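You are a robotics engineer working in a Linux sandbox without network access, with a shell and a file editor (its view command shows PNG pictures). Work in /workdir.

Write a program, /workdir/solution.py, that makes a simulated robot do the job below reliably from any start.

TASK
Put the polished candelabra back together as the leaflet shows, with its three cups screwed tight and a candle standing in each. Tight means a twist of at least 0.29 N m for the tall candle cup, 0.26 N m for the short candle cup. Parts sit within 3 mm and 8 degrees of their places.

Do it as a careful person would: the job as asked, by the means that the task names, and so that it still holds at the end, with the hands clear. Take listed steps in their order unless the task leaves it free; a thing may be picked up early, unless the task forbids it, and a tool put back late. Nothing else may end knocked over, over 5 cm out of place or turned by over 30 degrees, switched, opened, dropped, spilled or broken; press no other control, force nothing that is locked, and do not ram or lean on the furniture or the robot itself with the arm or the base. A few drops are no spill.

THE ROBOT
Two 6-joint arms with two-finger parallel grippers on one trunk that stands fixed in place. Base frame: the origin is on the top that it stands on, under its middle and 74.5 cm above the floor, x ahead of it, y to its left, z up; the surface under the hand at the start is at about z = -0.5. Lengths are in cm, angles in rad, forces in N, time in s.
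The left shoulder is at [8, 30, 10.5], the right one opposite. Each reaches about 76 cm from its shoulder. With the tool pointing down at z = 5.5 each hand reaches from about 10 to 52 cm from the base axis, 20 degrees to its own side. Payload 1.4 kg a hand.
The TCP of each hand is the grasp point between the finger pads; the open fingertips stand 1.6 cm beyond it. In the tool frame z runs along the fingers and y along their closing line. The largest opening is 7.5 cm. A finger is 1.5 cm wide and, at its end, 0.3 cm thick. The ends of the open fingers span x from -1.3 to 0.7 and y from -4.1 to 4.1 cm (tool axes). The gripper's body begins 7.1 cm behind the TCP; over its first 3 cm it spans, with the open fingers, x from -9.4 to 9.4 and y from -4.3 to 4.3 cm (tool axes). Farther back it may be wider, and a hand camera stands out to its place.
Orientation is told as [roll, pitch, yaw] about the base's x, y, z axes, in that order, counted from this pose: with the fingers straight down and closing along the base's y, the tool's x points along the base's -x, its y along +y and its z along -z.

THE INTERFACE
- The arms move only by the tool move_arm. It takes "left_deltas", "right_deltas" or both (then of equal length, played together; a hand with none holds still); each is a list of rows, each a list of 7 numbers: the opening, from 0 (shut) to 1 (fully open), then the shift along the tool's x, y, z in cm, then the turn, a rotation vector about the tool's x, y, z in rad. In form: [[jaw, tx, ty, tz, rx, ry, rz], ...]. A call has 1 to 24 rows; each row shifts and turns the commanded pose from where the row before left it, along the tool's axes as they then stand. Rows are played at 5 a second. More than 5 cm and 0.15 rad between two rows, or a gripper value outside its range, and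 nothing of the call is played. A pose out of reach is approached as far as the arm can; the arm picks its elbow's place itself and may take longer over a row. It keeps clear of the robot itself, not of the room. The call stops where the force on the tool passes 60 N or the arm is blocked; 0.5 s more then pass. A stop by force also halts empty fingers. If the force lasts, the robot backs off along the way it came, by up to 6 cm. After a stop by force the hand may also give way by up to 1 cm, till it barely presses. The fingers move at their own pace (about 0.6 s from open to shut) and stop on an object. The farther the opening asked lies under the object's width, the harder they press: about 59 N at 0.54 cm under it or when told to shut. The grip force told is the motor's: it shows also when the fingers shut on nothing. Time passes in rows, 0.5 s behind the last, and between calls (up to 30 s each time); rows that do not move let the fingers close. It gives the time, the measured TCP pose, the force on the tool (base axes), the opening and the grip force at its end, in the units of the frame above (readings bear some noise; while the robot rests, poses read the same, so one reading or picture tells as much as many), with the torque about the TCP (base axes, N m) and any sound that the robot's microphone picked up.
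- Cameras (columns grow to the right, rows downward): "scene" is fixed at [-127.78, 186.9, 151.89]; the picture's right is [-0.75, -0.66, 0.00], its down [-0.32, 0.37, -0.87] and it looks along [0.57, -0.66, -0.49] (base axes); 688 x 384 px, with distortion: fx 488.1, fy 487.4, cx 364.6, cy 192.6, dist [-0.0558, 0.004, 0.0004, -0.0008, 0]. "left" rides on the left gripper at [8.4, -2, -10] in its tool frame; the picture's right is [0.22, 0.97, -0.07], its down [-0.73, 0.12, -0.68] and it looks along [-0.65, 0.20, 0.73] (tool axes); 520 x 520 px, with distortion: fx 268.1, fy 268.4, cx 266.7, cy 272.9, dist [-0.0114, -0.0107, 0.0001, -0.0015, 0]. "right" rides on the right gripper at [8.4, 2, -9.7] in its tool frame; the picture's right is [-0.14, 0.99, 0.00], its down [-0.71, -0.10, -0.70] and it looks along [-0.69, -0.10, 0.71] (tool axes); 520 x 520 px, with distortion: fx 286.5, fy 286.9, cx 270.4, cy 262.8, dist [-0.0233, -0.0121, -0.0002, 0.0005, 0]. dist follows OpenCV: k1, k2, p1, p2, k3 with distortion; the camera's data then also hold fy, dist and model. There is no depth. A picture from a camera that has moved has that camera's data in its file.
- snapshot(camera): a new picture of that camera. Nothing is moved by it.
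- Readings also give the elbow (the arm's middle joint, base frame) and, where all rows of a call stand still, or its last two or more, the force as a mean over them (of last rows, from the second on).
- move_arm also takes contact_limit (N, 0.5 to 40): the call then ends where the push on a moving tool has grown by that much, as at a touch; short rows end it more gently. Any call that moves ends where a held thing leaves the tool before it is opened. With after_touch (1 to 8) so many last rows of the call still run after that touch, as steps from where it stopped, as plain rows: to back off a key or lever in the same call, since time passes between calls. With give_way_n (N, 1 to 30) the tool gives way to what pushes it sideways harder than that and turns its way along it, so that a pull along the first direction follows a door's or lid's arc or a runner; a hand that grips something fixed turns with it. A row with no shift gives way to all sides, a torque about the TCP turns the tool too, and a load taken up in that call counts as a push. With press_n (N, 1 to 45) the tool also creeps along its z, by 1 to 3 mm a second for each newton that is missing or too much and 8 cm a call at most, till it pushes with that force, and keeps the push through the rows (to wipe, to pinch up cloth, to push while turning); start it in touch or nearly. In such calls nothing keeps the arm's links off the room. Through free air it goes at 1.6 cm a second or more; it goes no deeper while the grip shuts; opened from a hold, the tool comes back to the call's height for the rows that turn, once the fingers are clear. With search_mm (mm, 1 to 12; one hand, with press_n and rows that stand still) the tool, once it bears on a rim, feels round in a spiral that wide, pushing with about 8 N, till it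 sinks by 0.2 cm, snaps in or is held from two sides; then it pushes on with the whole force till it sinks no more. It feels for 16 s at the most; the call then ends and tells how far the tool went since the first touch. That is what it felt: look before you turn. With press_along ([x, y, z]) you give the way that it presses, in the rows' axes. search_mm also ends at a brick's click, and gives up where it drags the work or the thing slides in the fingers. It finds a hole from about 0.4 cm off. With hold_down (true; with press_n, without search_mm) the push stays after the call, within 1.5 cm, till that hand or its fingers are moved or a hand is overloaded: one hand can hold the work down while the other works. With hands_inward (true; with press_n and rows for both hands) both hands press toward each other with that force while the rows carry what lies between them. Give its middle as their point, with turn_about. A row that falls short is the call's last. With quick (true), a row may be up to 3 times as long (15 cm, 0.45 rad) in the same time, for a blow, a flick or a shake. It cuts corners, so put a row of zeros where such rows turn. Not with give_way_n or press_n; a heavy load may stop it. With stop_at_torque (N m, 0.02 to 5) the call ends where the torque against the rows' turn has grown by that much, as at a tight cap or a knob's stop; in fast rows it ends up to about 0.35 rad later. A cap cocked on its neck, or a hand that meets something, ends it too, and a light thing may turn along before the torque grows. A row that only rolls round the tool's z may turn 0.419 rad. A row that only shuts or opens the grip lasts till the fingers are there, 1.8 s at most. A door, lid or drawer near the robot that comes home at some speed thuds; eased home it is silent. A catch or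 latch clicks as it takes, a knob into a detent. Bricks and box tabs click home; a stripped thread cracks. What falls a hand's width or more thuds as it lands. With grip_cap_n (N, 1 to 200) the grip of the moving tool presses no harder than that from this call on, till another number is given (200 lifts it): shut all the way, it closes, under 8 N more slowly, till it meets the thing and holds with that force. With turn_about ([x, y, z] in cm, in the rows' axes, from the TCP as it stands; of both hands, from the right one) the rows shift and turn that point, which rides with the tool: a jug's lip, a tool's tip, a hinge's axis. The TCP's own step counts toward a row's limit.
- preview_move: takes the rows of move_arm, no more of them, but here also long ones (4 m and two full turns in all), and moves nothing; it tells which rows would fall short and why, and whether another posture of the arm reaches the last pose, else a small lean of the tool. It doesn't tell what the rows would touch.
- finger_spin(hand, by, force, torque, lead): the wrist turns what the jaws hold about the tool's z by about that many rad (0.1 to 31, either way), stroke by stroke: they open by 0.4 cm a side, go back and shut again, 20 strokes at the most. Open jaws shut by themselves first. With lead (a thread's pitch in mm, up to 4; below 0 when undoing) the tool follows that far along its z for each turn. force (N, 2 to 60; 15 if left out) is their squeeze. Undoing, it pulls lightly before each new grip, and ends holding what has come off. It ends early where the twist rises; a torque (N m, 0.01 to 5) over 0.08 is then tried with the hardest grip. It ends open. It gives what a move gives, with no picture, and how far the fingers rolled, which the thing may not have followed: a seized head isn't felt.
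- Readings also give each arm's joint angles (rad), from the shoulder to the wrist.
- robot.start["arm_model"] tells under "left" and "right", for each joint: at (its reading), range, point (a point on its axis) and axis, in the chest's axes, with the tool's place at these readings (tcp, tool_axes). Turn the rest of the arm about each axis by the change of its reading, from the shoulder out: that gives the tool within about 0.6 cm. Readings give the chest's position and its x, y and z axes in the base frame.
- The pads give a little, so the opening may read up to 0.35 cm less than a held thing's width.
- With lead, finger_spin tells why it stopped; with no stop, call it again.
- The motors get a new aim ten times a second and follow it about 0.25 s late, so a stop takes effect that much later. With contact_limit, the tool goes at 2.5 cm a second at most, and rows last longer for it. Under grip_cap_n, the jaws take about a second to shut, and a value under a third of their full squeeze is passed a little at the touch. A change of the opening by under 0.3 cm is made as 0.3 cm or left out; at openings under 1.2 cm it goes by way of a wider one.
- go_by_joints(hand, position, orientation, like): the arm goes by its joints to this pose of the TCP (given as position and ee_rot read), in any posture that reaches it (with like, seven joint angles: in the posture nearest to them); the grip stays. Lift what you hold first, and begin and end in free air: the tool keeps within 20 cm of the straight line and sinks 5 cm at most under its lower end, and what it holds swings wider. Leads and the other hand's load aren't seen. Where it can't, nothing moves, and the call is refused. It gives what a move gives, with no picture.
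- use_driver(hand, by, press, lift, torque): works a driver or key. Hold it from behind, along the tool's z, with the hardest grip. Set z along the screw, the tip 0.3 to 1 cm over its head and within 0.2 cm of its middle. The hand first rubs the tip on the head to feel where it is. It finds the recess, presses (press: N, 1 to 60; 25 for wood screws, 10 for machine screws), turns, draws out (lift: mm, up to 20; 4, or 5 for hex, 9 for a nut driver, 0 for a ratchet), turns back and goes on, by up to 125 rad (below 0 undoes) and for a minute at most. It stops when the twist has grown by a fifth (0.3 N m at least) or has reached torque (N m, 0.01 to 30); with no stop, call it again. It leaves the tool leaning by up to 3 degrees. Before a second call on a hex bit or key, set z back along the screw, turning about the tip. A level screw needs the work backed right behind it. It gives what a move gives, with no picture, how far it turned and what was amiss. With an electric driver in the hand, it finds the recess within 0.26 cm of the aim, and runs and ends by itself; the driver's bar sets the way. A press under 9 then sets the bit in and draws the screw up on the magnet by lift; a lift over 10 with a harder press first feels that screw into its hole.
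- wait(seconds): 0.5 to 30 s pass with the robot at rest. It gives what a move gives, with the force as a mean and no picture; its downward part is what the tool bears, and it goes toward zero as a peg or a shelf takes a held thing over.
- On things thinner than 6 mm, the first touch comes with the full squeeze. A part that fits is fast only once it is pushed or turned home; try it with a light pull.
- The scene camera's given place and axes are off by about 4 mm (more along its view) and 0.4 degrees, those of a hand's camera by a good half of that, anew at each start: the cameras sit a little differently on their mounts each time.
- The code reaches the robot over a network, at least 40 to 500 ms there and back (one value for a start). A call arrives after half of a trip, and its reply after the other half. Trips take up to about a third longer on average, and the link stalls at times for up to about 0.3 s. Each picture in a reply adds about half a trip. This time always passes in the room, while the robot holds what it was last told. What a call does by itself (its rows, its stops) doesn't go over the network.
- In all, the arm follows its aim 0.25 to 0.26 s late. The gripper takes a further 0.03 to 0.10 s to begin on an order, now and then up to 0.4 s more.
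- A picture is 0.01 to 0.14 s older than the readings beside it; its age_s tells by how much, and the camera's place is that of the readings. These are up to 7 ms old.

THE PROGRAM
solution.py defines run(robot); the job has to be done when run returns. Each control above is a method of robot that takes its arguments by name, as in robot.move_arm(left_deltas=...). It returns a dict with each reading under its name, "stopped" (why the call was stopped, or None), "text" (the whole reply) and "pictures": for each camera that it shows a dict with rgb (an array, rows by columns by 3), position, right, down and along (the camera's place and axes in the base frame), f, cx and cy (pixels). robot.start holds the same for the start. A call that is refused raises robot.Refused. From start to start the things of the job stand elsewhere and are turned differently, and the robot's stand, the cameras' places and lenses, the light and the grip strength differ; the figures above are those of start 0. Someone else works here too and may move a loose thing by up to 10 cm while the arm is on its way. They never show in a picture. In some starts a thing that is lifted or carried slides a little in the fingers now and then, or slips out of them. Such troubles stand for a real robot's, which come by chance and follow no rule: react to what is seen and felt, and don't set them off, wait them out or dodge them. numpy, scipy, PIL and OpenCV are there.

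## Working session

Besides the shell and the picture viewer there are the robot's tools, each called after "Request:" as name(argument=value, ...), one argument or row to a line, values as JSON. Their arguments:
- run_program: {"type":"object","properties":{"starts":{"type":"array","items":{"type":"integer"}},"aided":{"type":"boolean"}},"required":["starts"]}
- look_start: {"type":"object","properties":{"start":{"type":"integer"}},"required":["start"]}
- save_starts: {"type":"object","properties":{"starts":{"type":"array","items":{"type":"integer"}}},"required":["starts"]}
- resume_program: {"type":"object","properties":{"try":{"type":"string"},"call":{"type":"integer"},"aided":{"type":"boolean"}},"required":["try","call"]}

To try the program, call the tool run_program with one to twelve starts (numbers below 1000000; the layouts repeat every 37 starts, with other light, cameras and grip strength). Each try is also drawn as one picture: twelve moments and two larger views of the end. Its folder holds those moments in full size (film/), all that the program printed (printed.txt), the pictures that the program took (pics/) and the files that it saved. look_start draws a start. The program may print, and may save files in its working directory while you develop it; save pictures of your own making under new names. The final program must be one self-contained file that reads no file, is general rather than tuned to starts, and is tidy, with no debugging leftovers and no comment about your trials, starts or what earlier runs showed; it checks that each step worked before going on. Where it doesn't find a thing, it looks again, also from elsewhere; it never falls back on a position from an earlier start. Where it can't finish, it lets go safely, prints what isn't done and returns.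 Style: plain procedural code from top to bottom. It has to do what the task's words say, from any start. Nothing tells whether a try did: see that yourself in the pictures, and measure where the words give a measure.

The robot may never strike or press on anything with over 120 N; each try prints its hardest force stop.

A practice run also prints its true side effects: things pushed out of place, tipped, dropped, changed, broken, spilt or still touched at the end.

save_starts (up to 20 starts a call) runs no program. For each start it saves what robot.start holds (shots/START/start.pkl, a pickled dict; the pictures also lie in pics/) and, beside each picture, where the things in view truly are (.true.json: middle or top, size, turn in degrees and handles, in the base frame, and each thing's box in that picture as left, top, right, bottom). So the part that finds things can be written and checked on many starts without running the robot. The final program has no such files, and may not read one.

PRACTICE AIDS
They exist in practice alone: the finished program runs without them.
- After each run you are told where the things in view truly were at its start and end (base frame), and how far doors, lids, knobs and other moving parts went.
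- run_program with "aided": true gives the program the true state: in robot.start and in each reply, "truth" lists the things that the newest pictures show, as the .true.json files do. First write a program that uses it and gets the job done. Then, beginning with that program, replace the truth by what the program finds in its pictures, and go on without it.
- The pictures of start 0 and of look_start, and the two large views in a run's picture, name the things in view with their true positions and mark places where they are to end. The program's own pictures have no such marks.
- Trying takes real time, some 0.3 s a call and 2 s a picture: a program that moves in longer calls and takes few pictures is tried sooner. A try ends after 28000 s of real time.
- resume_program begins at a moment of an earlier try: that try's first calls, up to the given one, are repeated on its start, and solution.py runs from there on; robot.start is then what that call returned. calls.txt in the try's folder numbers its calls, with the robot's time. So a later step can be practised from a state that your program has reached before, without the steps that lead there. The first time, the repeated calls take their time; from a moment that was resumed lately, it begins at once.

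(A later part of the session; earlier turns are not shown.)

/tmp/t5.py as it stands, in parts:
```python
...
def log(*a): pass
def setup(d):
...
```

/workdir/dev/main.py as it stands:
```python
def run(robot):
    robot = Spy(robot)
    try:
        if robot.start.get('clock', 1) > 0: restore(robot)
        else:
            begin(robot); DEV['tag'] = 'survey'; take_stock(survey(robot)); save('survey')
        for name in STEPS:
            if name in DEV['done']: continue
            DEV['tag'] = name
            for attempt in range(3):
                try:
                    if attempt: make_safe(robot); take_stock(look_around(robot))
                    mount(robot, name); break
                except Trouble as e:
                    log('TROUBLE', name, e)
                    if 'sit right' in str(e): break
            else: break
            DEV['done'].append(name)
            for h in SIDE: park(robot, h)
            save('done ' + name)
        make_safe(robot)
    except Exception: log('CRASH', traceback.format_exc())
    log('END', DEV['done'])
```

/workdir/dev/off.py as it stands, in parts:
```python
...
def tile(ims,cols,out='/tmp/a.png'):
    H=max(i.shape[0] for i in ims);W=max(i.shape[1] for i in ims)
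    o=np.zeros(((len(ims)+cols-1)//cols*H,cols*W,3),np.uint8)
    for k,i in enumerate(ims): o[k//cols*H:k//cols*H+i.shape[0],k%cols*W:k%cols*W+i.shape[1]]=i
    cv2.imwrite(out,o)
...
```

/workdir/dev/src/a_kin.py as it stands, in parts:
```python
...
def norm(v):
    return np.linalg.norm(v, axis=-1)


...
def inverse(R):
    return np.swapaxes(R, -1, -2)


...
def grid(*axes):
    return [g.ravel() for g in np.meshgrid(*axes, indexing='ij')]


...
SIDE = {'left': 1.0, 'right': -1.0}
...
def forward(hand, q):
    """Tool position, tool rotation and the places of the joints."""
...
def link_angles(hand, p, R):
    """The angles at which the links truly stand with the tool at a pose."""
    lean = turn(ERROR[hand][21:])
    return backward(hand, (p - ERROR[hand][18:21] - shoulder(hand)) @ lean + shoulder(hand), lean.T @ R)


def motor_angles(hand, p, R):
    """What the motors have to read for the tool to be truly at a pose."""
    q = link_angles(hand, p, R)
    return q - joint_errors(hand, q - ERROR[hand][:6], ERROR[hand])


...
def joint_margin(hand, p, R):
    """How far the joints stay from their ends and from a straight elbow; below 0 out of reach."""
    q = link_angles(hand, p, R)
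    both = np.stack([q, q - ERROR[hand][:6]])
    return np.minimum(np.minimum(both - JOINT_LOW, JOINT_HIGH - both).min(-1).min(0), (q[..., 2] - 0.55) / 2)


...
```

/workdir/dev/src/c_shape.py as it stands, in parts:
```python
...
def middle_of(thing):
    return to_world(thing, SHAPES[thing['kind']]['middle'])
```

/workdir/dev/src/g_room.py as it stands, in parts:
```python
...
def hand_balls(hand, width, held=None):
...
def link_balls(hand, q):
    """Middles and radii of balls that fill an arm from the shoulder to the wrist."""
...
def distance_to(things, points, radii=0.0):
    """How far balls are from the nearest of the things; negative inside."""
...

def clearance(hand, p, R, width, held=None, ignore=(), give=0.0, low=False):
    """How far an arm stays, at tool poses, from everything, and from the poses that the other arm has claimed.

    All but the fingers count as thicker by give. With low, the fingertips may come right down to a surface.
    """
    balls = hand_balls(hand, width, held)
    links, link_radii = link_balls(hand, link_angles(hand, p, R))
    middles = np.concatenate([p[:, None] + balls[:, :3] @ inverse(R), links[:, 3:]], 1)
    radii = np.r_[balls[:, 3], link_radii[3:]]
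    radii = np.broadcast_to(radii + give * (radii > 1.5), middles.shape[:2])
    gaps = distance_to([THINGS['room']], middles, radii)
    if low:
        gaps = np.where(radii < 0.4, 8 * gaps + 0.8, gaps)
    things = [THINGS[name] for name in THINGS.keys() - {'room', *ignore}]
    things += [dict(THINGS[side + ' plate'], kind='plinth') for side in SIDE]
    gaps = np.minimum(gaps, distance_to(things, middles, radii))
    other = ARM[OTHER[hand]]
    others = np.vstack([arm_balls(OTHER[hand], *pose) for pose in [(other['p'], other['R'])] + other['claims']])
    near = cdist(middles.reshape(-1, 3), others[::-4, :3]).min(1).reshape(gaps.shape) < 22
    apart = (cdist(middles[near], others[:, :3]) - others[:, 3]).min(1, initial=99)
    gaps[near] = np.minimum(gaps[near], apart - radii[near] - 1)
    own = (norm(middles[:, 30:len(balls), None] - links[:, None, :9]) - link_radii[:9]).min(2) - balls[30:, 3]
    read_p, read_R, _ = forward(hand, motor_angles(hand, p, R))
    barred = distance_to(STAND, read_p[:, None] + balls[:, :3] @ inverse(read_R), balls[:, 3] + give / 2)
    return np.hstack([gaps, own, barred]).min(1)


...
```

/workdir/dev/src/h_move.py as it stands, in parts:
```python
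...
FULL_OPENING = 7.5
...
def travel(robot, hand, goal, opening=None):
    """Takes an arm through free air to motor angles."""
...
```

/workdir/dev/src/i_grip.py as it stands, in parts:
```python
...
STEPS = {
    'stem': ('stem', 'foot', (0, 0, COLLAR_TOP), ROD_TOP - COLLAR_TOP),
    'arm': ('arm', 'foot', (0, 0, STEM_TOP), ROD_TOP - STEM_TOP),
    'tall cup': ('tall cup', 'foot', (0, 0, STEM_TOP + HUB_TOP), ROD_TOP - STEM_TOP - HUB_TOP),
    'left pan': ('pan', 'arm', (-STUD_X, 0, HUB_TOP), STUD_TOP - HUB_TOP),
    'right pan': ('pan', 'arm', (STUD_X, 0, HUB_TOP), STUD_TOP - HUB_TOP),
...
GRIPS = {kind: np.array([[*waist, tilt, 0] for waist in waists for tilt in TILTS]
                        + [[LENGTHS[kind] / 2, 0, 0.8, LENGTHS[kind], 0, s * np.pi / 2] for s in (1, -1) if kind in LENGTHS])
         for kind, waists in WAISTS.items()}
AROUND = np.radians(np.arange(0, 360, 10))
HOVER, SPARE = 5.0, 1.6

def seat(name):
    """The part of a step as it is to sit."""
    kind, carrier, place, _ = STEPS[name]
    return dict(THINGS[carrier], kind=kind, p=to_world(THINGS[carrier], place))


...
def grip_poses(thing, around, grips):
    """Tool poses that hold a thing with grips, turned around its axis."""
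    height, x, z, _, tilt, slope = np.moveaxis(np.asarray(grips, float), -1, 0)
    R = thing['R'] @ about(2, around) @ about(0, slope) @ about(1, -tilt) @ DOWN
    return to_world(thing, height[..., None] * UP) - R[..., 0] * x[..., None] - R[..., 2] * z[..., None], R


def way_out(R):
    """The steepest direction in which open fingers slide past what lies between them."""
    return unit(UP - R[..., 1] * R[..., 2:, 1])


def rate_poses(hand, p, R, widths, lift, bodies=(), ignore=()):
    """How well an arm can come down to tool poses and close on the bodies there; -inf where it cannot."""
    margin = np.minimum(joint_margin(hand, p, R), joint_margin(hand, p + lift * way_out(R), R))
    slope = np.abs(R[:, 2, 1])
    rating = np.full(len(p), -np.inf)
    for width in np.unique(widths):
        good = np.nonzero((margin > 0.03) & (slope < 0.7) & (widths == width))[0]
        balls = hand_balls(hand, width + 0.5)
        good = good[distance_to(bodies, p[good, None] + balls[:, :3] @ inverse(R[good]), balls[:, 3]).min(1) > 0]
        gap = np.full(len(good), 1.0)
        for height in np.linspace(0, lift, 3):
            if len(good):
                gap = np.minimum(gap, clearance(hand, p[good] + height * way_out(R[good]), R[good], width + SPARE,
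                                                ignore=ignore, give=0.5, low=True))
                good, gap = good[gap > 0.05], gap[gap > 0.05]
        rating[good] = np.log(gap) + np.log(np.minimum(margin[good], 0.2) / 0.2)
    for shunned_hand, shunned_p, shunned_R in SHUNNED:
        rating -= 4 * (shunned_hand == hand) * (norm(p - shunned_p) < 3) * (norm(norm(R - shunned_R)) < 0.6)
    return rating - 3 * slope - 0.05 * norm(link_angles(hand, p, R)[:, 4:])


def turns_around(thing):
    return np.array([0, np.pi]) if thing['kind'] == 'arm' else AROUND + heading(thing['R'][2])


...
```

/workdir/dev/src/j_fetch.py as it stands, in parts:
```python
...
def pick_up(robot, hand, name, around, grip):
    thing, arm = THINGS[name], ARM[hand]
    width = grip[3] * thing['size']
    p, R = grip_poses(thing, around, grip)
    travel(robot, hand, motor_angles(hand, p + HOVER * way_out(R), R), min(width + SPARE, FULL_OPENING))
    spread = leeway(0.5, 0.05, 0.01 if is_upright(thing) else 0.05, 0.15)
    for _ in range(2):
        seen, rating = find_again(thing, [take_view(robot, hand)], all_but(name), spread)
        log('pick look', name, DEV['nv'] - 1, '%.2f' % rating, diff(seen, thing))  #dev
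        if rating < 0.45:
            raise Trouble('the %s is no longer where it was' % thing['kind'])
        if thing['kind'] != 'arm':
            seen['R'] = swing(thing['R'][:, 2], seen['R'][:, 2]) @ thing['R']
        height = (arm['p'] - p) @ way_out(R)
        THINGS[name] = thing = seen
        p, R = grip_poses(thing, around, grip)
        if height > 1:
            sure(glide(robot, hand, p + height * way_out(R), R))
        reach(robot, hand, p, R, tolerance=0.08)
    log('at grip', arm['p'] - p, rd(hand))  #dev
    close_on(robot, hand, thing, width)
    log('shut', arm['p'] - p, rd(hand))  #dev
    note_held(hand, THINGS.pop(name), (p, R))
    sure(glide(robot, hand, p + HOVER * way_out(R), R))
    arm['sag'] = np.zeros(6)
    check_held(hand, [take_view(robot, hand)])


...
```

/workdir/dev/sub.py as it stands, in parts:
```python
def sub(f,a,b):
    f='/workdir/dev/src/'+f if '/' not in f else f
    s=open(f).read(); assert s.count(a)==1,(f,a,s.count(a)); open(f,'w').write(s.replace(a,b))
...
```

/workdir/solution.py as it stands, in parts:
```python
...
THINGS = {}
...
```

View /tmp/a.png

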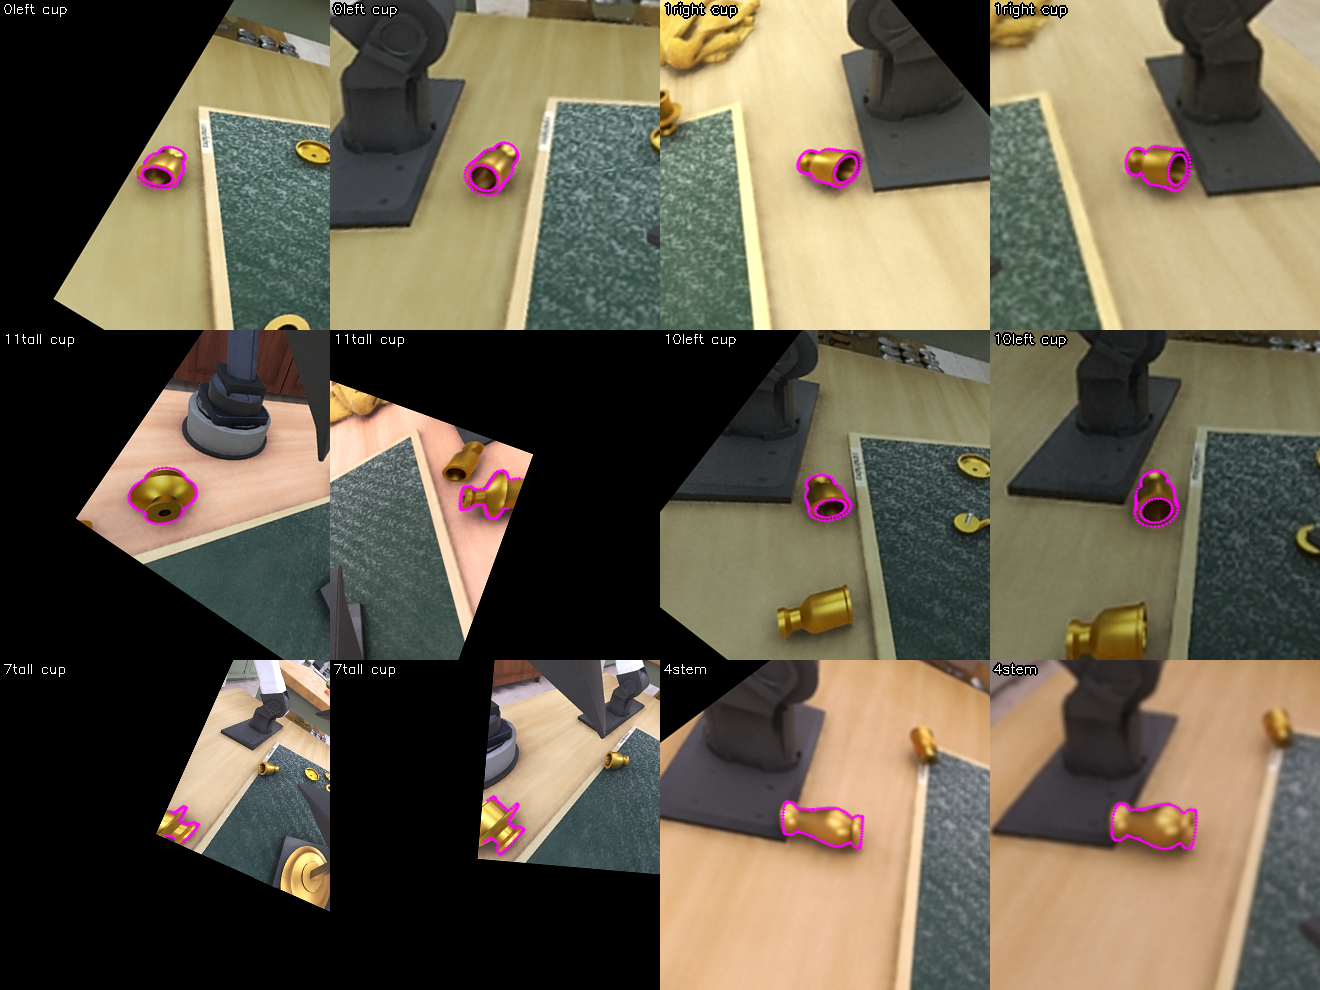

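```bash
cd /workdir/dev; cat > /tmp/t6.py <<'E'
exec(open('/tmp/t5.py').read())
def parts(hand,p,R,width,ignore,give=.5):
    balls=hand_balls(hand,width); links,lr=link_balls(hand,link_angles(hand,p,R))
    M=np.concatenate([p[:,None]+balls[:,:3]@inverse(R),links[:,3:]],1); r=np.r_[balls[:,3],lr[3:]]; r=np.broadcast_to(r+give*(r>1.5),M.shape[:2])
    G={x:distance_to([THINGS[x]],M,r) for x in THINGS if x not in ignore}; G['room']=np.where(r<.4,8*G['room']+.8,G['room'])
    G['plinth']=distance_to([dict(THINGS[s+' plate'],kind='plinth') for s in SIDE],M,r)
    G['own']=(norm(M[:,30:len(balls),None]-links[:,None,:9])-lr[:9]).min(2)-balls[30:,3]
    a,b,_=forward(hand,motor_angles(hand,p,R)); G['barred']=distance_to(STAND,a[:,None]+balls[:,:3]@inverse(b),balls[:,3]+give/2)
    return G
def why(n,th=None,top=5):
    th=th or THINGS[n]; print('==',n,middle_of(th),th['R'][:,2])
    grips=GRIPS[th['kind']]; k,around=grid(np.arange(len(grips)),turns_around(th)); p,R=grip_poses(th,around,grips[k])
    for h in SIDE:
        m0,m1=joint_margin(h,p,R),joint_margin(h,p+HOVER*way_out(R),R); slope=abs(R[:,2,1]); ok=np.nonzero((m0>-0.1)&(slope<.7)&(R[:,2,2]<0))[0]; o=[]
        for i in ok:
            w=grips[k[i],3]*th['size']; G=parts(h,p[i]+np.linspace(0,HOVER,3)[:,None]*way_out(R[i]),np.tile(R[i],(3,1,1)),w+SPARE,[n])
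            balls=hand_balls(h,w+.5); G['body']=distance_to([th],p[i]+balls[:,:3]@R[i].T,balls[:,3])[None]*5
            x=min(G,key=lambda x:G[x].min()); s=min(G[x].min(),10*m0[i],10*m1[i])
            o.append((s,'  %s t%.1f%s sl%.2f m%.2f %.2f %s %.2f %s z%s'%(h[0],grips[k[i],4],'E' if grips[k[i],5] else '',slope[i],m0[i],m1[i],x,G[x].min(),np.array(np.unravel_index(G[x].argmin(),G[x].shape)),R[i][:,2])))
        for s,t in sorted(o)[::-1][:top]: print(t)
if sys.argv[0].endswith('t6.py'):
  for d,n in zip(sys.argv[1::2],sys.argv[2::2]):
    setup(d)
    for x in STEPS:
        if x==n: break
        THINGS[x]=seat(x)
    why(n)
E
OMP_NUM_THREADS=1 python3 /tmp/t6.py 0 'left cup' 1 'right cup' 11 'tall cup'
```

```text
== left cup [14.35 23.82  1.  ] [-0.32 -0.95  0.06]
  l t1.6 sl0.17 m0.44 0.22 own -0.09 [1 8] z[-0.19 -0.02 -0.98]
  l t1.5 sl0.17 m0.45 0.23 barred -0.17 [ 0 36] z[-0.16  0.07 -0.98]
  l t1.7 sl0.17 m0.43 0.22 own -0.47 [ 0 18] z[-0.22 -0.12 -0.97]
  l t1.4 sl0.17 m0.45 0.22 barred -0.48 [ 0 36] z[-0.12  0.16 -0.98]
  l t-1.1 sl0.17 m-0.05 -0.02 room -0.48 [ 0 21] z[-0.02  0.43 -0.9 ]
  r t-1.1 sl0.00 m0.19 0.07 plinth 0.33 [ 0 14] z[ 0.13  0.38 -0.91]
  r t-1.0 sl0.00 m0.31 0.23 barred 0.17 [ 0 17] z[ 0.16  0.47 -0.87]
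  r t-0.9 sl0.00 m0.41 0.34 barred -0.16 [ 0 17] z[ 0.18  0.55 -0.82]
  r t-0.7 sl0.17 m0.58 0.54 room -0.24 [ 0 21] z[ 0.13  0.73 -0.68]
  r t-0.8 sl0.17 m0.51 0.46 room -0.40 [ 0 21] z[ 0.09  0.66 -0.74]
== right cup [ 12.67 -21.82   0.87] [-0.67  0.7   0.24]
  l t-1.1 sl0.17 m0.20 0.12 barred -0.75 [ 0 29] z[ 0.05 -0.27 -0.96]
  l t-1.0 sl0.17 m0.30 0.23 barred -0.88 [ 0 29] z[ 0.12 -0.34 -0.93]
  l t-1.3 sl0.33 m0.12 0.05 room -0.90 [0 0] z[-0.21 -0.26 -0.94]
  l t0.0E sl0.24 m0.03 0.04 room -0.97 [ 0 22] z[-0.5  -0.19 -0.84]
  l t-0.9 sl0.17 m0.38 0.32 barred -1.01 [ 0 29] z[ 0.19 -0.4  -0.9 ]
  r t-1.4 sl0.17 m0.43 0.21 right plate -0.00 [ 0 21] z[-0.17 -0.07 -0.98]
  r t-1.5 sl0.17 m0.44 0.21 plinth -0.04 [ 0 21] z[-0.24  0.   -0.97]
  r t-1.6 sl0.17 m0.45 0.22 plinth -0.08 [ 0 21] z[-0.31  0.07 -0.95]
  r t-1.7 sl0.17 m0.45 0.21 barred -0.12 [ 0 21] z[-0.37  0.14 -0.92]
  r t-1.3 sl0.17 m0.42 0.20 barred -0.13 [ 0 35] z[-0.1  -0.14 -0.99]
== tall cup [ 9.57 -9.23  2.18] [-0.93  0.21 -0.3 ]
  l t-2.0 sl0.17 m0.52 0.43 body 0.77 [ 0 24] z[-0.16 -0.13 -0.98]
  l t-1.9 sl0.17 m0.55 0.49 body 0.76 [ 0 24] z[-0.07 -0.15 -0.99]
  l t-2.1 sl0.17 m0.49 0.36 right cup 0.75 [ 0 31] z[-0.26 -0.1  -0.96]
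  l t-1.8 sl0.17 m0.58 0.53 body 0.75 [ 0 24] z[ 0.03 -0.18 -0.98]
  l t-2.2 sl0.17 m0.45 0.28 right cup 0.74 [ 0 31] z[-0.35 -0.07 -0.93]
  r t2.3 sl0.17 m0.36 0.35 body 0.73 [0 3] z[-0.38  0.22 -0.9 ]
  r t2.2 sl0.17 m0.47 0.45 body 0.73 [0 3] z[-0.29  0.21 -0.93]
  r t2.4 sl0.00 m0.33 0.30 body 0.72 [ 0 24] z[-0.49  0.11 -0.86]
  r t2.3 sl0.00 m0.43 0.34 body 0.72 [0 3] z[-0.4   0.09 -0.91]
  r t2.5 sl0.00 m0.22 0.22 body 0.72 [ 0 24] z[-0.57  0.13 -0.81]
```

```bash
cd /workdir/dev; cat > /tmp/e.py <<'E'
exec(open('/workdir/dev/sub.py').read())
sub('g_room.py',"""ignore=(), give=0.0, low=False):""","""ignore=(), low=False):""")
sub('g_room.py',"""    All but the fingers count as thicker by give. With low,""","""    With low,""")
sub('g_room.py',"""    radii = np.r_[balls[:, 3], link_radii[3:]]
    radii = np.broadcast_to(radii + give * (radii > 1.5), middles.shape[:2])
""","""    radii = np.broadcast_to(np.r_[balls[:, 3], link_radii[3:]], middles.shape[:2])
""")
sub('g_room.py',"8 * gaps + 0.8","10 * gaps + 1.1")
sub('g_room.py',"apart - radii[near] - 1)","apart - radii[near] - 0.7)")
sub('g_room.py',"balls[:, 3] + give / 2)","balls[:, 3])")
sub('i_grip.py',"HOVER, SPARE = 5.0, 1.6","HOVER, SPARE, LEAST_SPARE = 5.0, 1.6, 0.7")
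sub('i_grip.py',"""        gap = np.full(len(good), 1.0)""","""        gap = np.full(len(good), 1.4)""")
sub('i_grip.py',"""width + SPARE,
                                                ignore=ignore, give=0.5, low=True))""","""width + LEAST_SPARE,
                                                ignore=ignore, low=True))""")
sub('i_grip.py',"np.log(gap) +","2 * np.log(gap / 1.4) +")
sub('j_fetch.py',"""    travel(robot, hand, motor_angles(hand, p + HOVER * way_out(R), R), min(width + SPARE, FULL_OPENING))
""","""    room = clearance(hand, p[None], R[None], width + LEAST_SPARE, ignore=[name], low=True)[0]
    opening = min(width + LEAST_SPARE + room, width + SPARE, FULL_OPENING)
    travel(robot, hand, motor_angles(hand, p + HOVER * way_out(R), R), opening)
""")
E
python3 /tmp/e.py
export OMP_NUM_THREADS=1; (python3 /tmp/t5.py 0 1 2 3 4 5 > /tmp/o1 2>&1 & python3 /tmp/t5.py 6 7 8 9 10 11 > /tmp/o2 2>&1; wait; cat /tmp/o1 /tmp/o2); ./mk.sh main.py
```

```text
0 sste r 0.6 -1.0 | aarm l 0.3 -3.7 | tcup l 0.6 -0.0 | lpan l 0.6 -0.1 | rpan l 0.7 -1.0 | lcup l 1.5 -5.9 via87 | rcup r 1.4 -2.5 via87 | lcan r 0.8 -0.2 | mcan r 0.6 -0.0 | rcan r 0.6 -0.0 9s [0.0]
1 sste r 0.6 -0.9 | aarm l 0.6 -3.3 | tcup r 0.6 -0.0 | lpan l 0.6 -0.1 | rpan l 0.7 -0.2 | lcup l 0.9 -0.9 | rcup r -1.4 -5.9 via76 | lcan r 0.7 -0.1 | mcan r 0.6 -0.0 | rcan r 0.6 -0.0 6s [0.0]
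2 sste l 0.6 -0.8 | aarm l 0.6 -3.2 | tcup l 0.6 -0.0 | lpan l 0.6 -0.0 | rpan r 0.7 -1.2 | lcup l 0.8 -0.9 | rcup r 1.1 -1.0 | lcan l 0.7 -0.1 | mcan l 0.8 -0.2 | rcan r 0.6 -0.0 3s [0.0]
3 sste r 0.6 -0.8 | aarm l 0.6 -3.4 | tcup r 0.6 -0.1 | lpan l 0.6 -0.1 | rpan r 0.8 -2.0 | lcup l 1.0 -0.9 | rcup r 1.1 -2.3 | lcan r 0.8 -0.2 | mcan r 0.6 -0.0 | rcan r 0.6 -0.0 6s [0.0]
4 sste l -2.0 -3.0 via92 | aarm l 0.3 -3.7 | tcup l 0.6 -0.0 | lpan l 0.6 -0.4 | rpan r 0.6 -0.2 | lcup l 0.9 -1.1 | rcup r 0.9 -1.1 | lcan l 0.7 -0.1 | mcan r 0.7 -0.2 | rcan r 0.6 -0.0 6s [0.0]
5 sste l 0.6 -1.0 | aarm l 0.6 -3.5 | tcup l 0.6 -0.0 | lpan l 0.6 -0.1 | rpan r 0.1 -1.6 | lcup l 0.9 -1.0 | rcup r 0.9 -1.7 | lcan r 0.6 -0.0 | mcan r 0.6 -0.0 | rcan r 0.6 -0.0 6s [0.0]
6 sste l 0.6 -0.8 | aarm l 0.6 -3.3 | tcup r 0.6 -0.0 | lpan l 0.6 -0.1 | rpan r 0.3 -1.0 | lcup l -1.5 -2.3 via80 | rcup r 1.7 -2.3 via79 | lcan r 0.7 -0.1 | mcan r 0.6 -0.0 | rcan r 0.6 -0.0 9s [0.0]
7 sste l 0.6 -0.8 | aarm l 0.6 -3.2 | tcup l 1.9 -2.1 via68 | lpan l 0.6 -0.1 | rpan l 0.7 -0.3 | lcup l 1.1 -0.9 | rcup r 1.0 -0.9 | lcan r 0.6 -0.0 | mcan r 0.6 -0.0 | rcan r 0.6 -0.0 8s [0.0]
8 sste l 0.6 -0.9 | aarm l 0.6 -3.4 | tcup l 0.6 -0.0 | lpan l 0.6 -0.1 | rpan l 0.7 -0.2 | lcup l 1.1 -1.5 | rcup l 1.0 -1.6 | lcan r 0.6 -0.0 | mcan r 0.6 -0.0 | rcan r 0.6 -0.0 6s [0.0]
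9 sste r 0.6 -1.1 | aarm l 0.6 -3.8 | tcup l 0.6 -0.0 | lpan l 0.6 -0.2 | rpan r 0.7 -0.3 | lcup l -0.7 -2.5 via0 | rcup r 1.1 -1.7 | lcan r 0.8 -0.2 | mcan r 0.6 -0.0 | rcan r 0.6 -0.0 9s [0.0]
10 sste l 0.6 -1.0 | aarm l 0.6 -3.4 | tcup l 0.6 -0.0 | lpan l 0.6 -0.1 | rpan r 0.8 -1.7 | lcup l 0.0E -4.2 via87 | rcup r 1.4 -2.5 via87 | lcan r 0.7 -0.1 | mcan r 0.6 -0.0 | rcan r 0.6 -0.0 9s [0.0]
11 sste r 0.6 -0.8 | aarm l 0.6 -3.3 | tcup l -1.4F -4.5 via107 | lpan l 0.6 -0.0 | rpan r 0.3 -2.3 | lcup l 1.0 -0.9 | rcup l -1.0 -2.3 via88 | lcan r 0.8 -0.2 | mcan r 0.6 -0.1 | rcan r 0.6 -0.0 10s [0.0]
ok 0.5
```

Request:
run_program(
  starts=[8,9,2],
  aided=true,
)

```text
start 8: the program ran to its end; ended at 903 s after 657 calls; force stops 0; side effects: none; picture: runs/019_start8/film.png
truly, at the start (base frame, cm): turned stem middle [20.9, 4.7, 3.1], turned 75.0 degrees; scrolled arm middle [42.3, 19.6, 1.4], turned 90.0 degrees; short striped candle middle [47.5, -22.3, 6.0], turned 15.0 degrees; drip pan middle [35.4, 18.1, 0.8], turned -153.0 degrees; short striped candle middle [48.0, -27.6, 6.0], turned -59.0 degrees; drip pan middle [47.7, 1.0, 0.8], turned 72.0 degrees; short striped candle middle [48.4, -32.9, 6.0], turned -39.0 degrees; tall candle cup middle [12.3, -1.4, 2.0], turned 31.0 degrees; short candle cup middle [16.3, 19.7, 1.0], turned 139.0 degrees; short candle cup middle [28.0, -10.6, 1.6], turned -57.0 degrees; green project board middle [36.3, -3.9, 1.0], turned -85.0 degrees; candelabra foot middle [36.3, -3.9, 5.9], turned -85.0 degrees; tumbler middle [25.5, 60.6, 21.4], turned 167.0 degrees; yellow t-shirt middle [31.4, -62.6, 1.6], its own corners (two of the hem, then the upper outer ends) [[26.6, -65.3, -0.3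], [31.7, -62.0, -0.5], [35.2, -68.5, -0.5], [26.1, -51.5, -0.5]], the middle of its top edge [35.6, -58.7, -0.4], 22% lying open; candelabra leaflet middle [64.7, -0.8, 12.6], turned -83.0 degrees; citrus press middle [42.4, 73.2, 30.4], turned -136.0 degrees
truly, at the end (base frame, cm): short striped candle middle [47.5, -22.3, 6.0], turned 15.0 degrees; short striped candle middle [48.0, -27.6, 6.0], turned -59.0 degrees; drip pan middle [37.0, -12.3, 10.8], turned 94.0 degrees; short striped candle middle [48.4, -32.8, 6.0], turned -39.0 degrees; short candle cup middle [15.2, 20.6, 0.8], turned 118.0 degrees; tumbler middle [25.5, 60.6, 21.4], turned 167.0 degrees

start 9: the program ran to its end; ended at 422 s after 325 calls; force stops 0; side effects: none; picture: runs/019_start9/film.png
truly, at the start (base frame, cm): turned stem middle [20.9, 1.0, 2.7], turned -151.0 degrees; scrolled arm middle [48.0, 23.7, 1.1], turned -87.0 degrees; short striped candle middle [43.3, -17.0, 5.5], turned -69.0 degrees; drip pan middle [48.3, -2.4, 0.5], turned -112.0 degrees; short striped candle middle [42.8, -22.1, 5.5], turned 172.0 degrees; drip pan middle [34.2, -11.0, 0.5], turned 36.0 degrees; short striped candle middle [42.3, -27.1, 5.5], turned -73.0 degrees; tall candle cup middle [18.5, -21.9, 2.5], turned 117.0 degrees; short candle cup middle [26.8, 30.4, 1.3], turned -64.0 degrees; short candle cup middle [24.6, 11.9, 1.3], turned -130.0 degrees; candelabra foot middle [36.0, 2.3, 5.4], turned -96.0 degrees; green project board middle [36.0, 2.3, 0.7], turned -96.0 degrees; yellow t-shirt middle [20.3, -54.4, 1.3], its own corners (two of the hem, then the upper outer ends) [[15.0, -56.2, -0.6], [20.7, -53.8, -0.7], [22.9, -60.9, -0.8], [17.1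, -42.5, -0.7]], the middle of its top edge [25.2, -51.4, -0.7], 22% lying open; candelabra leaflet middle [64.0, -0.6, 12.4], turned -96.0 degrees
truly, at the end (base frame, cm): turned stem middle [36.1, 2.4, 5.7], turned -161.0 degrees; scrolled arm middle [36.1, 2.3, 9.6], turned -96.0 degrees; short striped candle middle [43.3, -17.0, 5.5], turned -69.0 degrees; drip pan middle [48.3, -2.4, 0.5], turned -112.0 degrees; short striped candle middle [42.8, -22.1, 5.5], turned 172.0 degrees; drip pan middle [34.2, -11.0, 0.5], turned 36.0 degrees; short striped candle middle [42.3, -27.1, 5.5], turned -73.0 degrees; tall candle cup middle [36.1, 2.3, 12.3], turned 83.0 degrees; short candle cup middle [26.8, 30.4, 1.3], turned -64.0 degrees; short candle cup middle [24.6, 11.9, 1.3], turned -130.0 degrees

start 2: the program ran to its end; ended at 2230 s after 1778 calls; force stops 0; side effects: none; picture: runs/019_start2/film.png
truly, at the start (base frame, cm): turned stem middle [10.2, 7.8, 2.5], turned -57.0 degrees; scrolled arm middle [42.3, 31.9, 1.6], turned 106.0 degrees; short striped candle middle [45.1, -6.9, 6.3], turned -5.0 degrees; drip pan middle [31.2, 32.1, 1.0], turned 2.0 degrees; short striped candle middle [45.8, -12.3, 6.3], turned -87.0 degrees; drip pan middle [36.7, -1.0, 1.0], turned 167.0 degrees; short striped candle middle [46.6, -17.6, 6.3], turned -101.0 degrees; tall candle cup middle [14.4, -4.7, 2.2], turned -77.0 degrees; short candle cup middle [32.0, -22.2, 1.8], turned 153.0 degrees; candelabra foot middle [32.5, 11.2, 6.2], turned -82.0 degrees; yellow t-shirt middle [31.0, -47.6, 1.7], its own corners (two of the hem, then the upper outer ends) [[26.3, -50.6, -0.2], [31.3, -47.0, -0.3], [35.1, -53.3, -0.4],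 [25.0, -36.8, -0.3]], the middle of its top edge [35.0, -43.5, -0.3], 22% lying open; green project board middle [32.5, 11.2, 1.1], turned -82.0 degrees; candelabra leaflet middle [61.3, 14.9, 12.8], turned -81.0 degrees
truly, at the end (base frame, cm): turned stem middle [31.7, 11.9, 6.5], turned 31.0 degrees; scrolled arm middle [31.8, 12.0, 10.6], turned 85.0 degrees; drip pan middle [32.6, 20.6, 11.2], turned -38.0 degrees; short striped candle middle [31.8, 12.0, 19.7], turned -43.0 degrees; drip pan middle [31.0, 3.4, 11.2], turned 159.0 degrees; short striped candle middle [30.9, 3.4, 18.6], turned -63.0 degrees; tall candle cup middle [31.7, 12.0, 13.3], turned 43.0 degrees; short candle cup middle [32.6, 20.7, 12.9], turned -51.0 degrees; short candle cup middle [31.0, 3.4, 12.9], turned 70.0 degrees; yellow t-shirt middle [31.0, -47.6, 1.7], its own corners (two of the hem, then the upper outer ends) [[26.3, -50.6, -0.2], [31.3, -47.0, -0.3], [35.1, -53.3, -0.4], [25.0, -36.8, -0.3]], the middle of its top edge [35.0, -43.5, -0.3], 22% lying open; candelabra foot middle [31.7, 12.0, 6.2], turned -96.0 degrees
```

```bash
cd /workdir/runs; for s in 9 8 2; do echo == $s; grep -E 'TROUBLE|SAVE|CRASH|Error|END|LOWERED|SEATED|plan|SAID' 019_start$s/log.txt | cut -c1-210; done
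```

```text
== 9
[38 74s c25] SAVE survey
[38 74s c25] plan stem right [ 2.2 -0.1  0.4  3.5  0.6  0. ] -1.1 None
[84 142s c26] LOWERED stem height 6.34 peck [0. 0. 0.]
[102 155s c27] LOWERED stem height 8.24 peck [0. 0. 0.]
[126 172s c27] LOWERED stem height 8.03 peck [0.08 0.   0.  ]
[166 204s c28] LOWERED stem height -0.24 peck [0.02 0.07 0.  ]
[171 208s c28] SEATED stem 0.81 [-0.3  -0.22  0.03] [ 0.2 -0.1 -0. ]  TRUE stem [36.1, 2.4, 5.7] y-161.0 t0 arm [48.0, 23.7, 1.1] y-87.0 t0 foot [36.1, 2.3, 5.4] y-96.0 t0
[174 218s c28] SAVE done stem
[174 218s c28] plan arm left [0.95 0.15 1.   2.7  0.6  0.  ] -3.8 None
[224 271s c34] LOWERED arm height -0.01 peck [0. 0. 0.]
[229 276s c34] SEATED arm 0.73 [ 0.05 -0.01 -0.02] [ 0.2  0.4 -1. ]  TRUE arm [36.0, 2.3, 9.6] y-95.0 t0 foot [36.1, 2.3, 5.4] y-96.0 t0
[231 284s c34] SAVE done arm
[231 284s c35] plan tall cup left [4.4 0.  0.6 3.  0.6 0. ] -0.0 None
[273 328s c37] LOWERED tall cup height 0.23 peck [0. 0. 0.]
[278 340s c37] SAVE before screwing tall cup
[279 344s c38] screw plan right 0.6000000000000032 3.6479724142092462 2.2689280275926285 0.9390893936321445 1.2000000000000042
[288 358s c39] SAID None right hand out of reach, approached as far as the arm can: row 9 (row 9: joint 4 at its end (1 is at the shoulder); short by 0.5 cm and 0.052 rad)
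[289 361s c39] SAID None right hand out of reach, approached as far as the arm can: row 12 (row 12: joint 6 at its end (1 is at the shoulder); short by 1.0 cm and 0.122 rad)
[290 362s c39] SAID None right hand out of reach, approached as far as the arm can: row 1 (row 1: joint 6 at its end (1 is at the shoulder); short by 1.6 cm and 0.14 rad)
[293 364s c39] SAID None right hand out of reach, approached as far as the arm can: row 2 (row 2: joint 4 at its end (1 is at the shoulder); short by 1.8 cm and 0.07 rad)
[294 365s c39] SAID None right hand out of reach, approached as far as the arm can: row 1 (row 1: joint 4 at its end (1 is at the shoulder); short by 0.6 cm and 0.07 rad)
[295 367s c39] SAID None right hand out of reach, approached as far as the arm can: row 6 (row 6: joint 4 at its end (1 is at the shoulder); short by 0.9 cm and 0.035 rad)
[296 368s c39] SAID None right hand out of reach, approached as far as the arm can: row 1 (row 1: joint 4 at its end (1 is at the shoulder); short by 0.6 cm and 0.035 rad)
[296 368s c39] TROUBLE tall cup the right arm is held back
[301 375s c39] SAID None right hand out of reach, approached as far as the arm can: row 1 (row 1: joint 4 at its end (1 is at the shoulder); short by 2.2 cm and 0.087 rad)
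[302 376s c39] SAID None right hand out of reach, approached as far as the arm can: row 1 (row 1: joint 4 at its end (1 is at the shoulder); short by 0.7 cm and 0.052 rad)
[303 376s c39] SAID None right hand out of reach, approached as far as the arm can: row 1 (row 1: joint 4 at its end (1 is at the shoulder); short by 0.5 cm and 0.07 rad)
[320 414s c39] SAID None right hand out of reach, approached as far as the arm can: row 1 (row 1: joint 4 at its end (1 is at the shoulder); short by 1.2 cm and 0.052 rad)
[321 414s c40] TROUBLE tall cup no free way for the right arm
[323 418s c41] TROUBLE tall cup no free way for the right arm
[325 422s c41] CRASH Traceback (most recent call last):
[325 422s c41] END ['stem', 'arm']
== 8
[38 73s c23] SAVE survey
[38 73s c23] plan stem left [ 2.2 -0.1  0.4  3.5  0.6  0. ] -0.9 None
[116 164s c28] LOWERED stem height -0.12 peck [0. 0. 0.]
[121 168s c28] SEATED stem 0.54 [-0.09  0.   -0.07] [ 1.3  1.8 -0. ]  TRUE stem [36.4, -4.0, 6.2] y76.0 t0 arm [42.3, 19.6, 1.4] y90.0 t0 foot [36.4, -4.0, 5.9] y-85.0 t0
[124 178s c29] SAVE done stem
[124 178s c29] plan arm left [0.95 0.15 1.   2.7  0.6  0.  ] -3.4 None
[177 231s c36] LOWERED arm height 0.03 peck [0. 0. 0.]
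[182 236s c36] SEATED arm 0.77 [-0.02 -0.01 -0.  ] [ 0.4 -0.9 -1.2]  TRUE arm [36.3, -4.0, 10.2] y95.0 t0 foot [36.4, -4.0, 5.9] y-85.0 t0
[184 245s c36] SAVE done arm
[184 245s c36] plan tall cup left [4.4 0.  0.6 3.  0.6 0. ] -0.0 None
[228 287s c40] LOWERED tall cup height 0.47 peck [0. 0. 0.]
[230 293s c40] SAID stopped in row 9 (left hand): the torque grew by the amount asked; the commanded pose is now the measured one stopped in row 9 (left hand): the torque grew by the amount asked; the commanded
[239 301s c40] SAVE before screwing tall cup
[240 306s c42] screw plan right 0.7000000000000033 3.308004943784844 2.2689280275926285 0.7719925642528664 1.3000000000000038
[258 330s c42] SAID stopped in row 7 (right hand): the torque grew by the amount asked; the commanded pose is now the measured one stopped in row 7 (right hand): the torque grew by the amount asked; the command
[325 442s c43] SAVE tight tall cup
[333 448s c43] SEATED tall cup 0.78 [-0.02  0.04 -0.07] [ 0.5  0.  -0. ]  TRUE tall cup [36.3, -3.9, 12.8] y-84.0 t0 arm [36.3, -3.9, 10.2] y95.0 t0 foot [36.3, -3.9, 5.9] y-85.0 t0
[336 458s c44] SAVE done tall cup
[337 459s c44] plan left pan left [0.95 0.15 1.   5.   0.6  0.  ] -0.1 None
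[339 462s c44] TROUBLE left pan the pan is no longer where it was
[376 539s c48] plan left pan left [0.95 0.15 1.   5.   0.7  0.  ] -0.3 None
[430 589s c51] LOWERED left pan height 1.24 peck [0. 0. 0.]
[462 611s c52] LOWERED left pan height -0.07 peck [0. 0. 0.]
[467 615s c52] SEATED left pan 0.71 [ 0.17 -0.13 -0.09] [-0.7 -1.7 -0. ]  TRUE left pan [35.7, 4.5, 10.8] y-88.0 t0 arm [36.3, -3.9, 10.2] y95.0 t0 foot [36.3, -3.9, 5.9] y-85.0 t0
[469 622s c52] SAVE done left pan
[469 622s c53] plan right pan right [0.95 0.15 1.   5.   0.4  0.  ] -4.7 None
[519 670s c58] LOWERED right pan height 1.38 peck [0. 0. 0.]
[548 691s c59] LOWERED right pan height -0.22 peck [0. 0. 0.]
[553 696s c60] SEATED right pan 0.71 [ 0.04 -0.27 -0.02] [ 0.3 -0.3  0. ]  TRUE right pan [37.0, -12.3, 10.8] y94.0 t0 arm [36.3, -3.9, 10.2] y95.0 t0 foot [36.3, -3.9, 5.9] y-85.0 t0
[556 706s c60] SAVE done right pan
[557 707s c63] plan left cup left [ 2.9  0.   0.6  3.  -1.1  0. ] -3.0 (array([29.53, 22.7 ,  1.57]), array([-0.86, -0.51,  0.06]))
[558 714s c63] SAID None left hand out of reach, approached as far as the arm can: row 18 (row 18: the arm would meet the robot's body; short by 0.5 cm and 0.035 rad)
[563 718s c63] TROUBLE left cup the left arm is held back
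[598 791s c68] plan left cup left [1.9  0.   0.8  3.8  0.   1.57] -5.8 (array([26.91, 20.07,  1.53]), array([0.5 , 0.86, 0.08]))
[608 806s c68] SAID None left hand out of reach, approached as far as the arm can: row 2 (row 2: the arm would meet the robot's body; short by 0.1 cm and 0.07 rad)
[610 808s c68] TROUBLE left cup the left arm is held back
[648 883s c73] plan left cup left [2.9 0.  0.6 3.  1.3 0. ] -2.8 (array([26.26, 20.74,  1.33]), array([0.84, 0.51, 0.18]))
[649 888s c73] SAID None left hand out of reach, approached as far as the arm can: row 1 (row 1: joint 4 at its end (1 is at the shoulder); short by 0.2 cm and 0.052 rad)
[650 890s c73] SAID None left hand out of reach, approached as far as the arm can: row 11 (row 11: the arm would meet the robot's body; short by 2.5 cm and 0.105 rad)
[652 893s c73] SAID None left hand out of reach, approached as far as the arm can: row 8 (row 8: joint 4 at its end (1 is at the shoulder); short by 1.1 cm and 0.07 rad)
[653 897s c73] SAID None left hand out of reach, approached as far as the arm can: row 17 (row 17: the arm would meet the robot's body; short by 0.4 cm and 0.017 rad)
[653 897s c73] TROUBLE left cup the left arm is held back
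[654 899s c73] SAID None left hand out of reach, approached as far as the arm can: row 7 (row 7: joint 4 at its end (1 is at the shoulder); short by 1.0 cm and 0.052 rad)
[656 902s c73] SAID None left hand out of reach, approached as far as the arm can: row 1 (row 1: joint 4 at its end (1 is at the shoulder); short by 2.3 cm and 0.087 rad)
[657 903s c73] END ['stem', 'arm', 'tall cup', 'left pan', 'right pan']
== 2
[38 76s c22] SAVE survey
[38 76s c22] plan stem left [ 2.2 -0.1  0.4  3.5  0.6  0. ] -0.8 None
[95 156s c25] LOWERED stem height 3.26 peck [0. 0. 0.]
[132 189s c25] LOWERED stem height 5.90 peck [0. 0. 0.]
[180 229s c26] LOWERED stem height 3.22 peck [0.08 0.   0.  ]
[214 260s c26] LOWERED stem height 1.04 peck [0.02 0.07 0.  ]
[256 297s c27] LOWERED stem height 5.23 peck [-0.06  0.05  0.  ]
[300 335s c28] LOWERED stem height -0.20 peck [-0.06 -0.05  0.  ]
[305 339s c28] SEATED stem 0.80 [-0.1  -0.03 -0.06] [ 0.2  0.1 -0. ]  TRUE stem [32.5, 11.2, 6.5] y45.0 t0 arm [42.3, 31.9, 1.6] y106.0 t0 foot [32.5, 11.2, 6.2] y-82.0 t0
[308 348s c28] SAVE done stem
[308 348s c28] plan arm left [0.95 0.15 1.   2.7  0.6  0.  ] -3.3 None
[366 409s c36] LOWERED arm height 0.06 peck [0. 0. 0.]
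[371 415s c36] SEATED arm 0.71 [ 0.    0.   -0.05] [ 0.2  0.1 -0. ]  TRUE arm [32.5, 11.2, 10.6] y99.0 t0 foot [32.5, 11.2, 6.2] y-82.0 t0
[373 423s c36] SAVE done arm
[373 423s c37] plan tall cup left [4.4 0.  0.6 3.  0.6 0. ] -0.0 None
[416 470s c40] LOWERED tall cup height 0.06 peck [0. 0. 0.]
[421 482s c40] SAVE before screwing tall cup
[422 487s c42] screw plan left 0.5000000000000031 2.0055138297456288 2.443460952792061 2.76575388136694 1.1000000000000036
[436 509s c42] SAID stopped in row 15 (left hand): the torque grew by the amount asked; the commanded pose is now the measured one stopped in row 15 (left hand): the torque grew by the amount asked; the command
[487 600s c42] SAID stopped in row 18 (left hand): the held thing left the tool; the commanded pose is now the measured one stopped in row 18 (left hand): the held thing left the tool; the commanded pose is now
[495 612s c43] TROUBLE tall cup the left arm is held back
[535 696s c46] SAVE before screwing tall cup
[536 700s c48] screw plan left 0.8000000000000034 1.6320456164066024 2.0943951023931953 3.3604864274575914 0.9000000000000035
[554 724s c48] SAID stopped in row 7 (left hand): the torque grew by the amount asked; the commanded pose is now the measured one stopped in row 7 (left hand): the torque grew by the amount asked; the commanded
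[555 725s c48] SAVE tight tall cup
[563 732s c48] SEATED tall cup 0.73 [-0.09  0.05 -0.11] [0.3 1.3 0. ]  TRUE tall cup [32.5, 11.4, 13.3] y56.0 t0 arm [32.5, 11.4, 10.6] y98.0 t0 foot [32.5, 11.4, 6.2] y-83.0 t0
[566 742s c48] SAVE done tall cup
[566 742s c49] plan left pan left [0.95 0.15 1.   5.   0.6  0.  ] -0.1 None
[624 804s c54] LOWERED left pan height -0.14 peck [0. 0. 0.]
[629 808s c54] SEATED left pan 0.91 [-0.22 -0.12  0.02] [ 0.3 -1.2 -0. ]  TRUE left pan [31.4, 20.0, 11.2] y-25.0 t0 arm [32.5, 11.4, 10.6] y98.0 t0 foot [32.5, 11.4, 6.2] y-83.0 t0
[632 817s c54] SAVE done left pan
[632 817s c54] plan right pan right [0.95 0.15 1.   5.   0.7  0.  ] -1.3 None
[683 871s c57] LOWERED right pan height 0.07 peck [0. 0. 0.]
[688 875s c57] SEATED right pan 0.75 [-0.03  0.08  0.12] [ 2.1 -1.   0. ]  TRUE right pan [33.7, 2.9, 11.2] y153.0 t0 arm [32.5, 11.4, 10.6] y98.0 t0 foot [32.5, 11.4, 6.2] y-83.0 t0
[691 885s c57] SAVE done right pan
[691 885s c57] plan left cup left [2.9 0.  0.6 3.  0.8 0. ] -0.9 None
[748 943s c59] LOWERED left cup height 0.07 peck [0. 0. 0.]
[753 954s c59] SAVE before screwing left cup
[754 959s c60] screw plan left 0.30000000000000293 2.2460168636906426 2.443460952792061 -2.8154379670927643 1.000000000000003
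[784 1007s c60] SAID stopped in row 18 (left hand): the torque grew by the amount asked; the commanded pose is now the measured one stopped in row 18 (left hand): the torque grew by the amount asked; the comman
[840 1109s c61] SAID stopped in row 14 (left hand): the held thing left the tool; the commanded pose is now the measured one stopped in row 14 (left hand): the held thing left the tool; the commanded pose is no
[852 1124s c61] TROUBLE left cup the left arm is held back
[888 1204s c63] SAVE before screwing left cup
[889 1207s c63] screw plan left 0.8000000000000034 2.1153278905430515 2.2689280275926285 2.9879925165404133 1.2000000000000042
[907 1234s c64] SAVE tight left cup
[915 1242s c65] SEATED left cup 0.13 [ 0.05  0.   -0.33] [0.1 2.3 0. ]  TRUE left cup [32.5, 20.9, 12.9] y-50.0 t0 arm [31.9, 12.3, 10.6] y86.0 t0 foot [31.8, 12.2, 6.2] y-95.0 t0
[915 1242s c65] TROUBLE left cup the short cup does not sit right
[917 1251s c65] SAVE done left cup
[918 1252s c65] plan right cup right [2.9 0.  0.6 3.  1.1 0. ] -1.2 None
[961 1296s c66] LOWERED right cup height 0.89 peck [0. 0. 0.]
[973 1305s c66] LOWERED right cup height 0.99 peck [0. 0. 0.]
[991 1319s c67] LOWERED right cup height 1.21 peck [0.08 0.   0.  ]
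[1020 1342s c67] LOWERED right cup height 0.89 peck [0.02 0.07 0.  ]
[1047 1363s c68] LOWERED right cup height 0.92 peck [-0.06  0.05  0.  ]
[1066 1378s c68] LOWERED right cup height 0.97 peck [-0.06 -0.05  0.  ]
[1104 1409s c69] LOWERED right cup height 0.21 peck [ 0.02 -0.07  0.  ]
[1109 1419s c69] SAVE before screwing right cup
[1110 1423s c70] screw plan right 0.6000000000000032 3.744743998037859 2.2689280275926285 1.126750120106935 1.2000000000000042
[1115 1430s c70] TROUBLE right cup the left arm is held back
[1145 1497s c71] SAVE before screwing right cup
[1146 1499s c72] screw plan right 0.5000000000000031 -2.5502157348444667 2.2689280275926285 1.2895086195515586 0.8000000000000034
[1191 1573s c72] SAID stopped in row 15 (right hand): the torque grew by the amount asked; the commanded pose is now the measured one stopped in row 15 (right hand): the torque grew by the amount asked; the com
[1234 1648s c73] SAVE tight right cup
[1242 1655s c73] SEATED right cup 0.77 [-0.11  0.19  0.35] [-0.2  1.6  0. ]  TRUE right cup [31.0, 3.4, 12.9] y70.0 t0 arm [31.8, 12.0, 10.6] y85.0 t0 foot [31.7, 12.0, 6.2] y-96.0 t0
[1242 1655s c73] TROUBLE right cup the short cup does not sit right
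[1245 1664s c73] SAVE done right cup
[1246 1665s c73] plan left candle left [ 6.5 -0.2  0.2  2.   0.6  0. ] -0.1 None
[1298 1720s c75] LOWERED left candle height -0.24 peck [0. 0. 0.]
[1303 1725s c75] SEATED left candle 0.79 [ 0.03 -0.03  0.07] [-1.4  0.  -0. ]  TRUE left candle [32.6, 20.7, 18.6] y35.0 t0 arm [31.8, 12.0, 10.6] y85.0 t0 foot [31.7, 12.0, 6.2] y-96.0 t0
[1306 1735s c75] SAVE done left candle
[1307 1736s c75] plan middle candle right [ 6.5 -0.2  0.2  2.   0.8  0. ] -0.2 None
[1356 1789s c79] LOWERED middle candle height 2.01 peck [0. 0. 0.]
[1378 1806s c79] LOWERED middle candle height 2.01 peck [0. 0. 0.]
[1394 1819s c80] LOWERED middle candle height 2.22 peck [0.08 0.   0.  ]
[1413 1834s c80] LOWERED middle candle height 2.00 peck [0.02 0.07 0.  ]
[1431 1848s c81] LOWERED middle candle height 2.00 peck [-0.06  0.05  0.  ]
[1468 1876s c82] LOWERED middle candle height 1.99 peck [-0.06 -0.05  0.  ]
[1487 1891s c82] LOWERED middle candle height 2.04 peck [ 0.02 -0.07  0.  ]
[1507 1907s c83] LOWERED middle candle height 2.06 peck [0.16 0.   0.  ]
[1529 1924s c83] LOWERED middle candle height 2.00 peck [0.11 0.11 0.  ]
[1569 1955s c84] LOWERED middle candle height 2.00 peck [0.   0.16 0.  ]
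[1619 1995s c85] LOWERED middle candle height -0.28 peck [-0.11  0.11  0.  ]
[1624 1999s c86] SEATED middle candle 0.76 [-0.64  0.11 -0.27] [0.1 0.1 0. ]  TRUE middle candle [31.8, 12.0, 19.7] y-43.0 t0 arm [31.8, 12.0, 10.6] y85.0 t0 foot [31.7, 12.0, 6.2] y-96.0 t0
[1624 1999s c86] TROUBLE middle candle the candle does not sit right
[1628 2012s c86] SAVE done middle candle
[1629 2014s c87] plan right candle right [ 6.5 -0.2  0.2  2.   0.6  0. ] -0.0 None
[1645 2035s c93] TROUBLE right candle no free way for the left arm
[1648 2046s c93] TROUBLE in make_safe the candle cannot be put down as it is held
[1692 2129s c95] plan right candle right [ 6.5 -0.2  0.2  2.   0.6  0. ] -0.0 None
[1764 2204s c102] LOWERED right candle height -0.33 peck [0. 0. 0.]
[1769 2209s c102] SEATED right candle 0.87 [-0.11  0.11 -0.22] [-0.6  0.2  0. ]  TRUE right candle [30.9, 3.4, 18.6] y-63.0 t0 arm [31.8, 12.0, 10.6] y85.0 t0 foot [31.7, 12.0, 6.2] y-96.0 t0
[1774 2223s c103] SAVE done right candle
[1778 2230s c103] END ['stem', 'arm', 'tall cup', 'left pan', 'right pan', 'left cup', 'right cup', 'left candle', 'middle candle', 'right candle']
```

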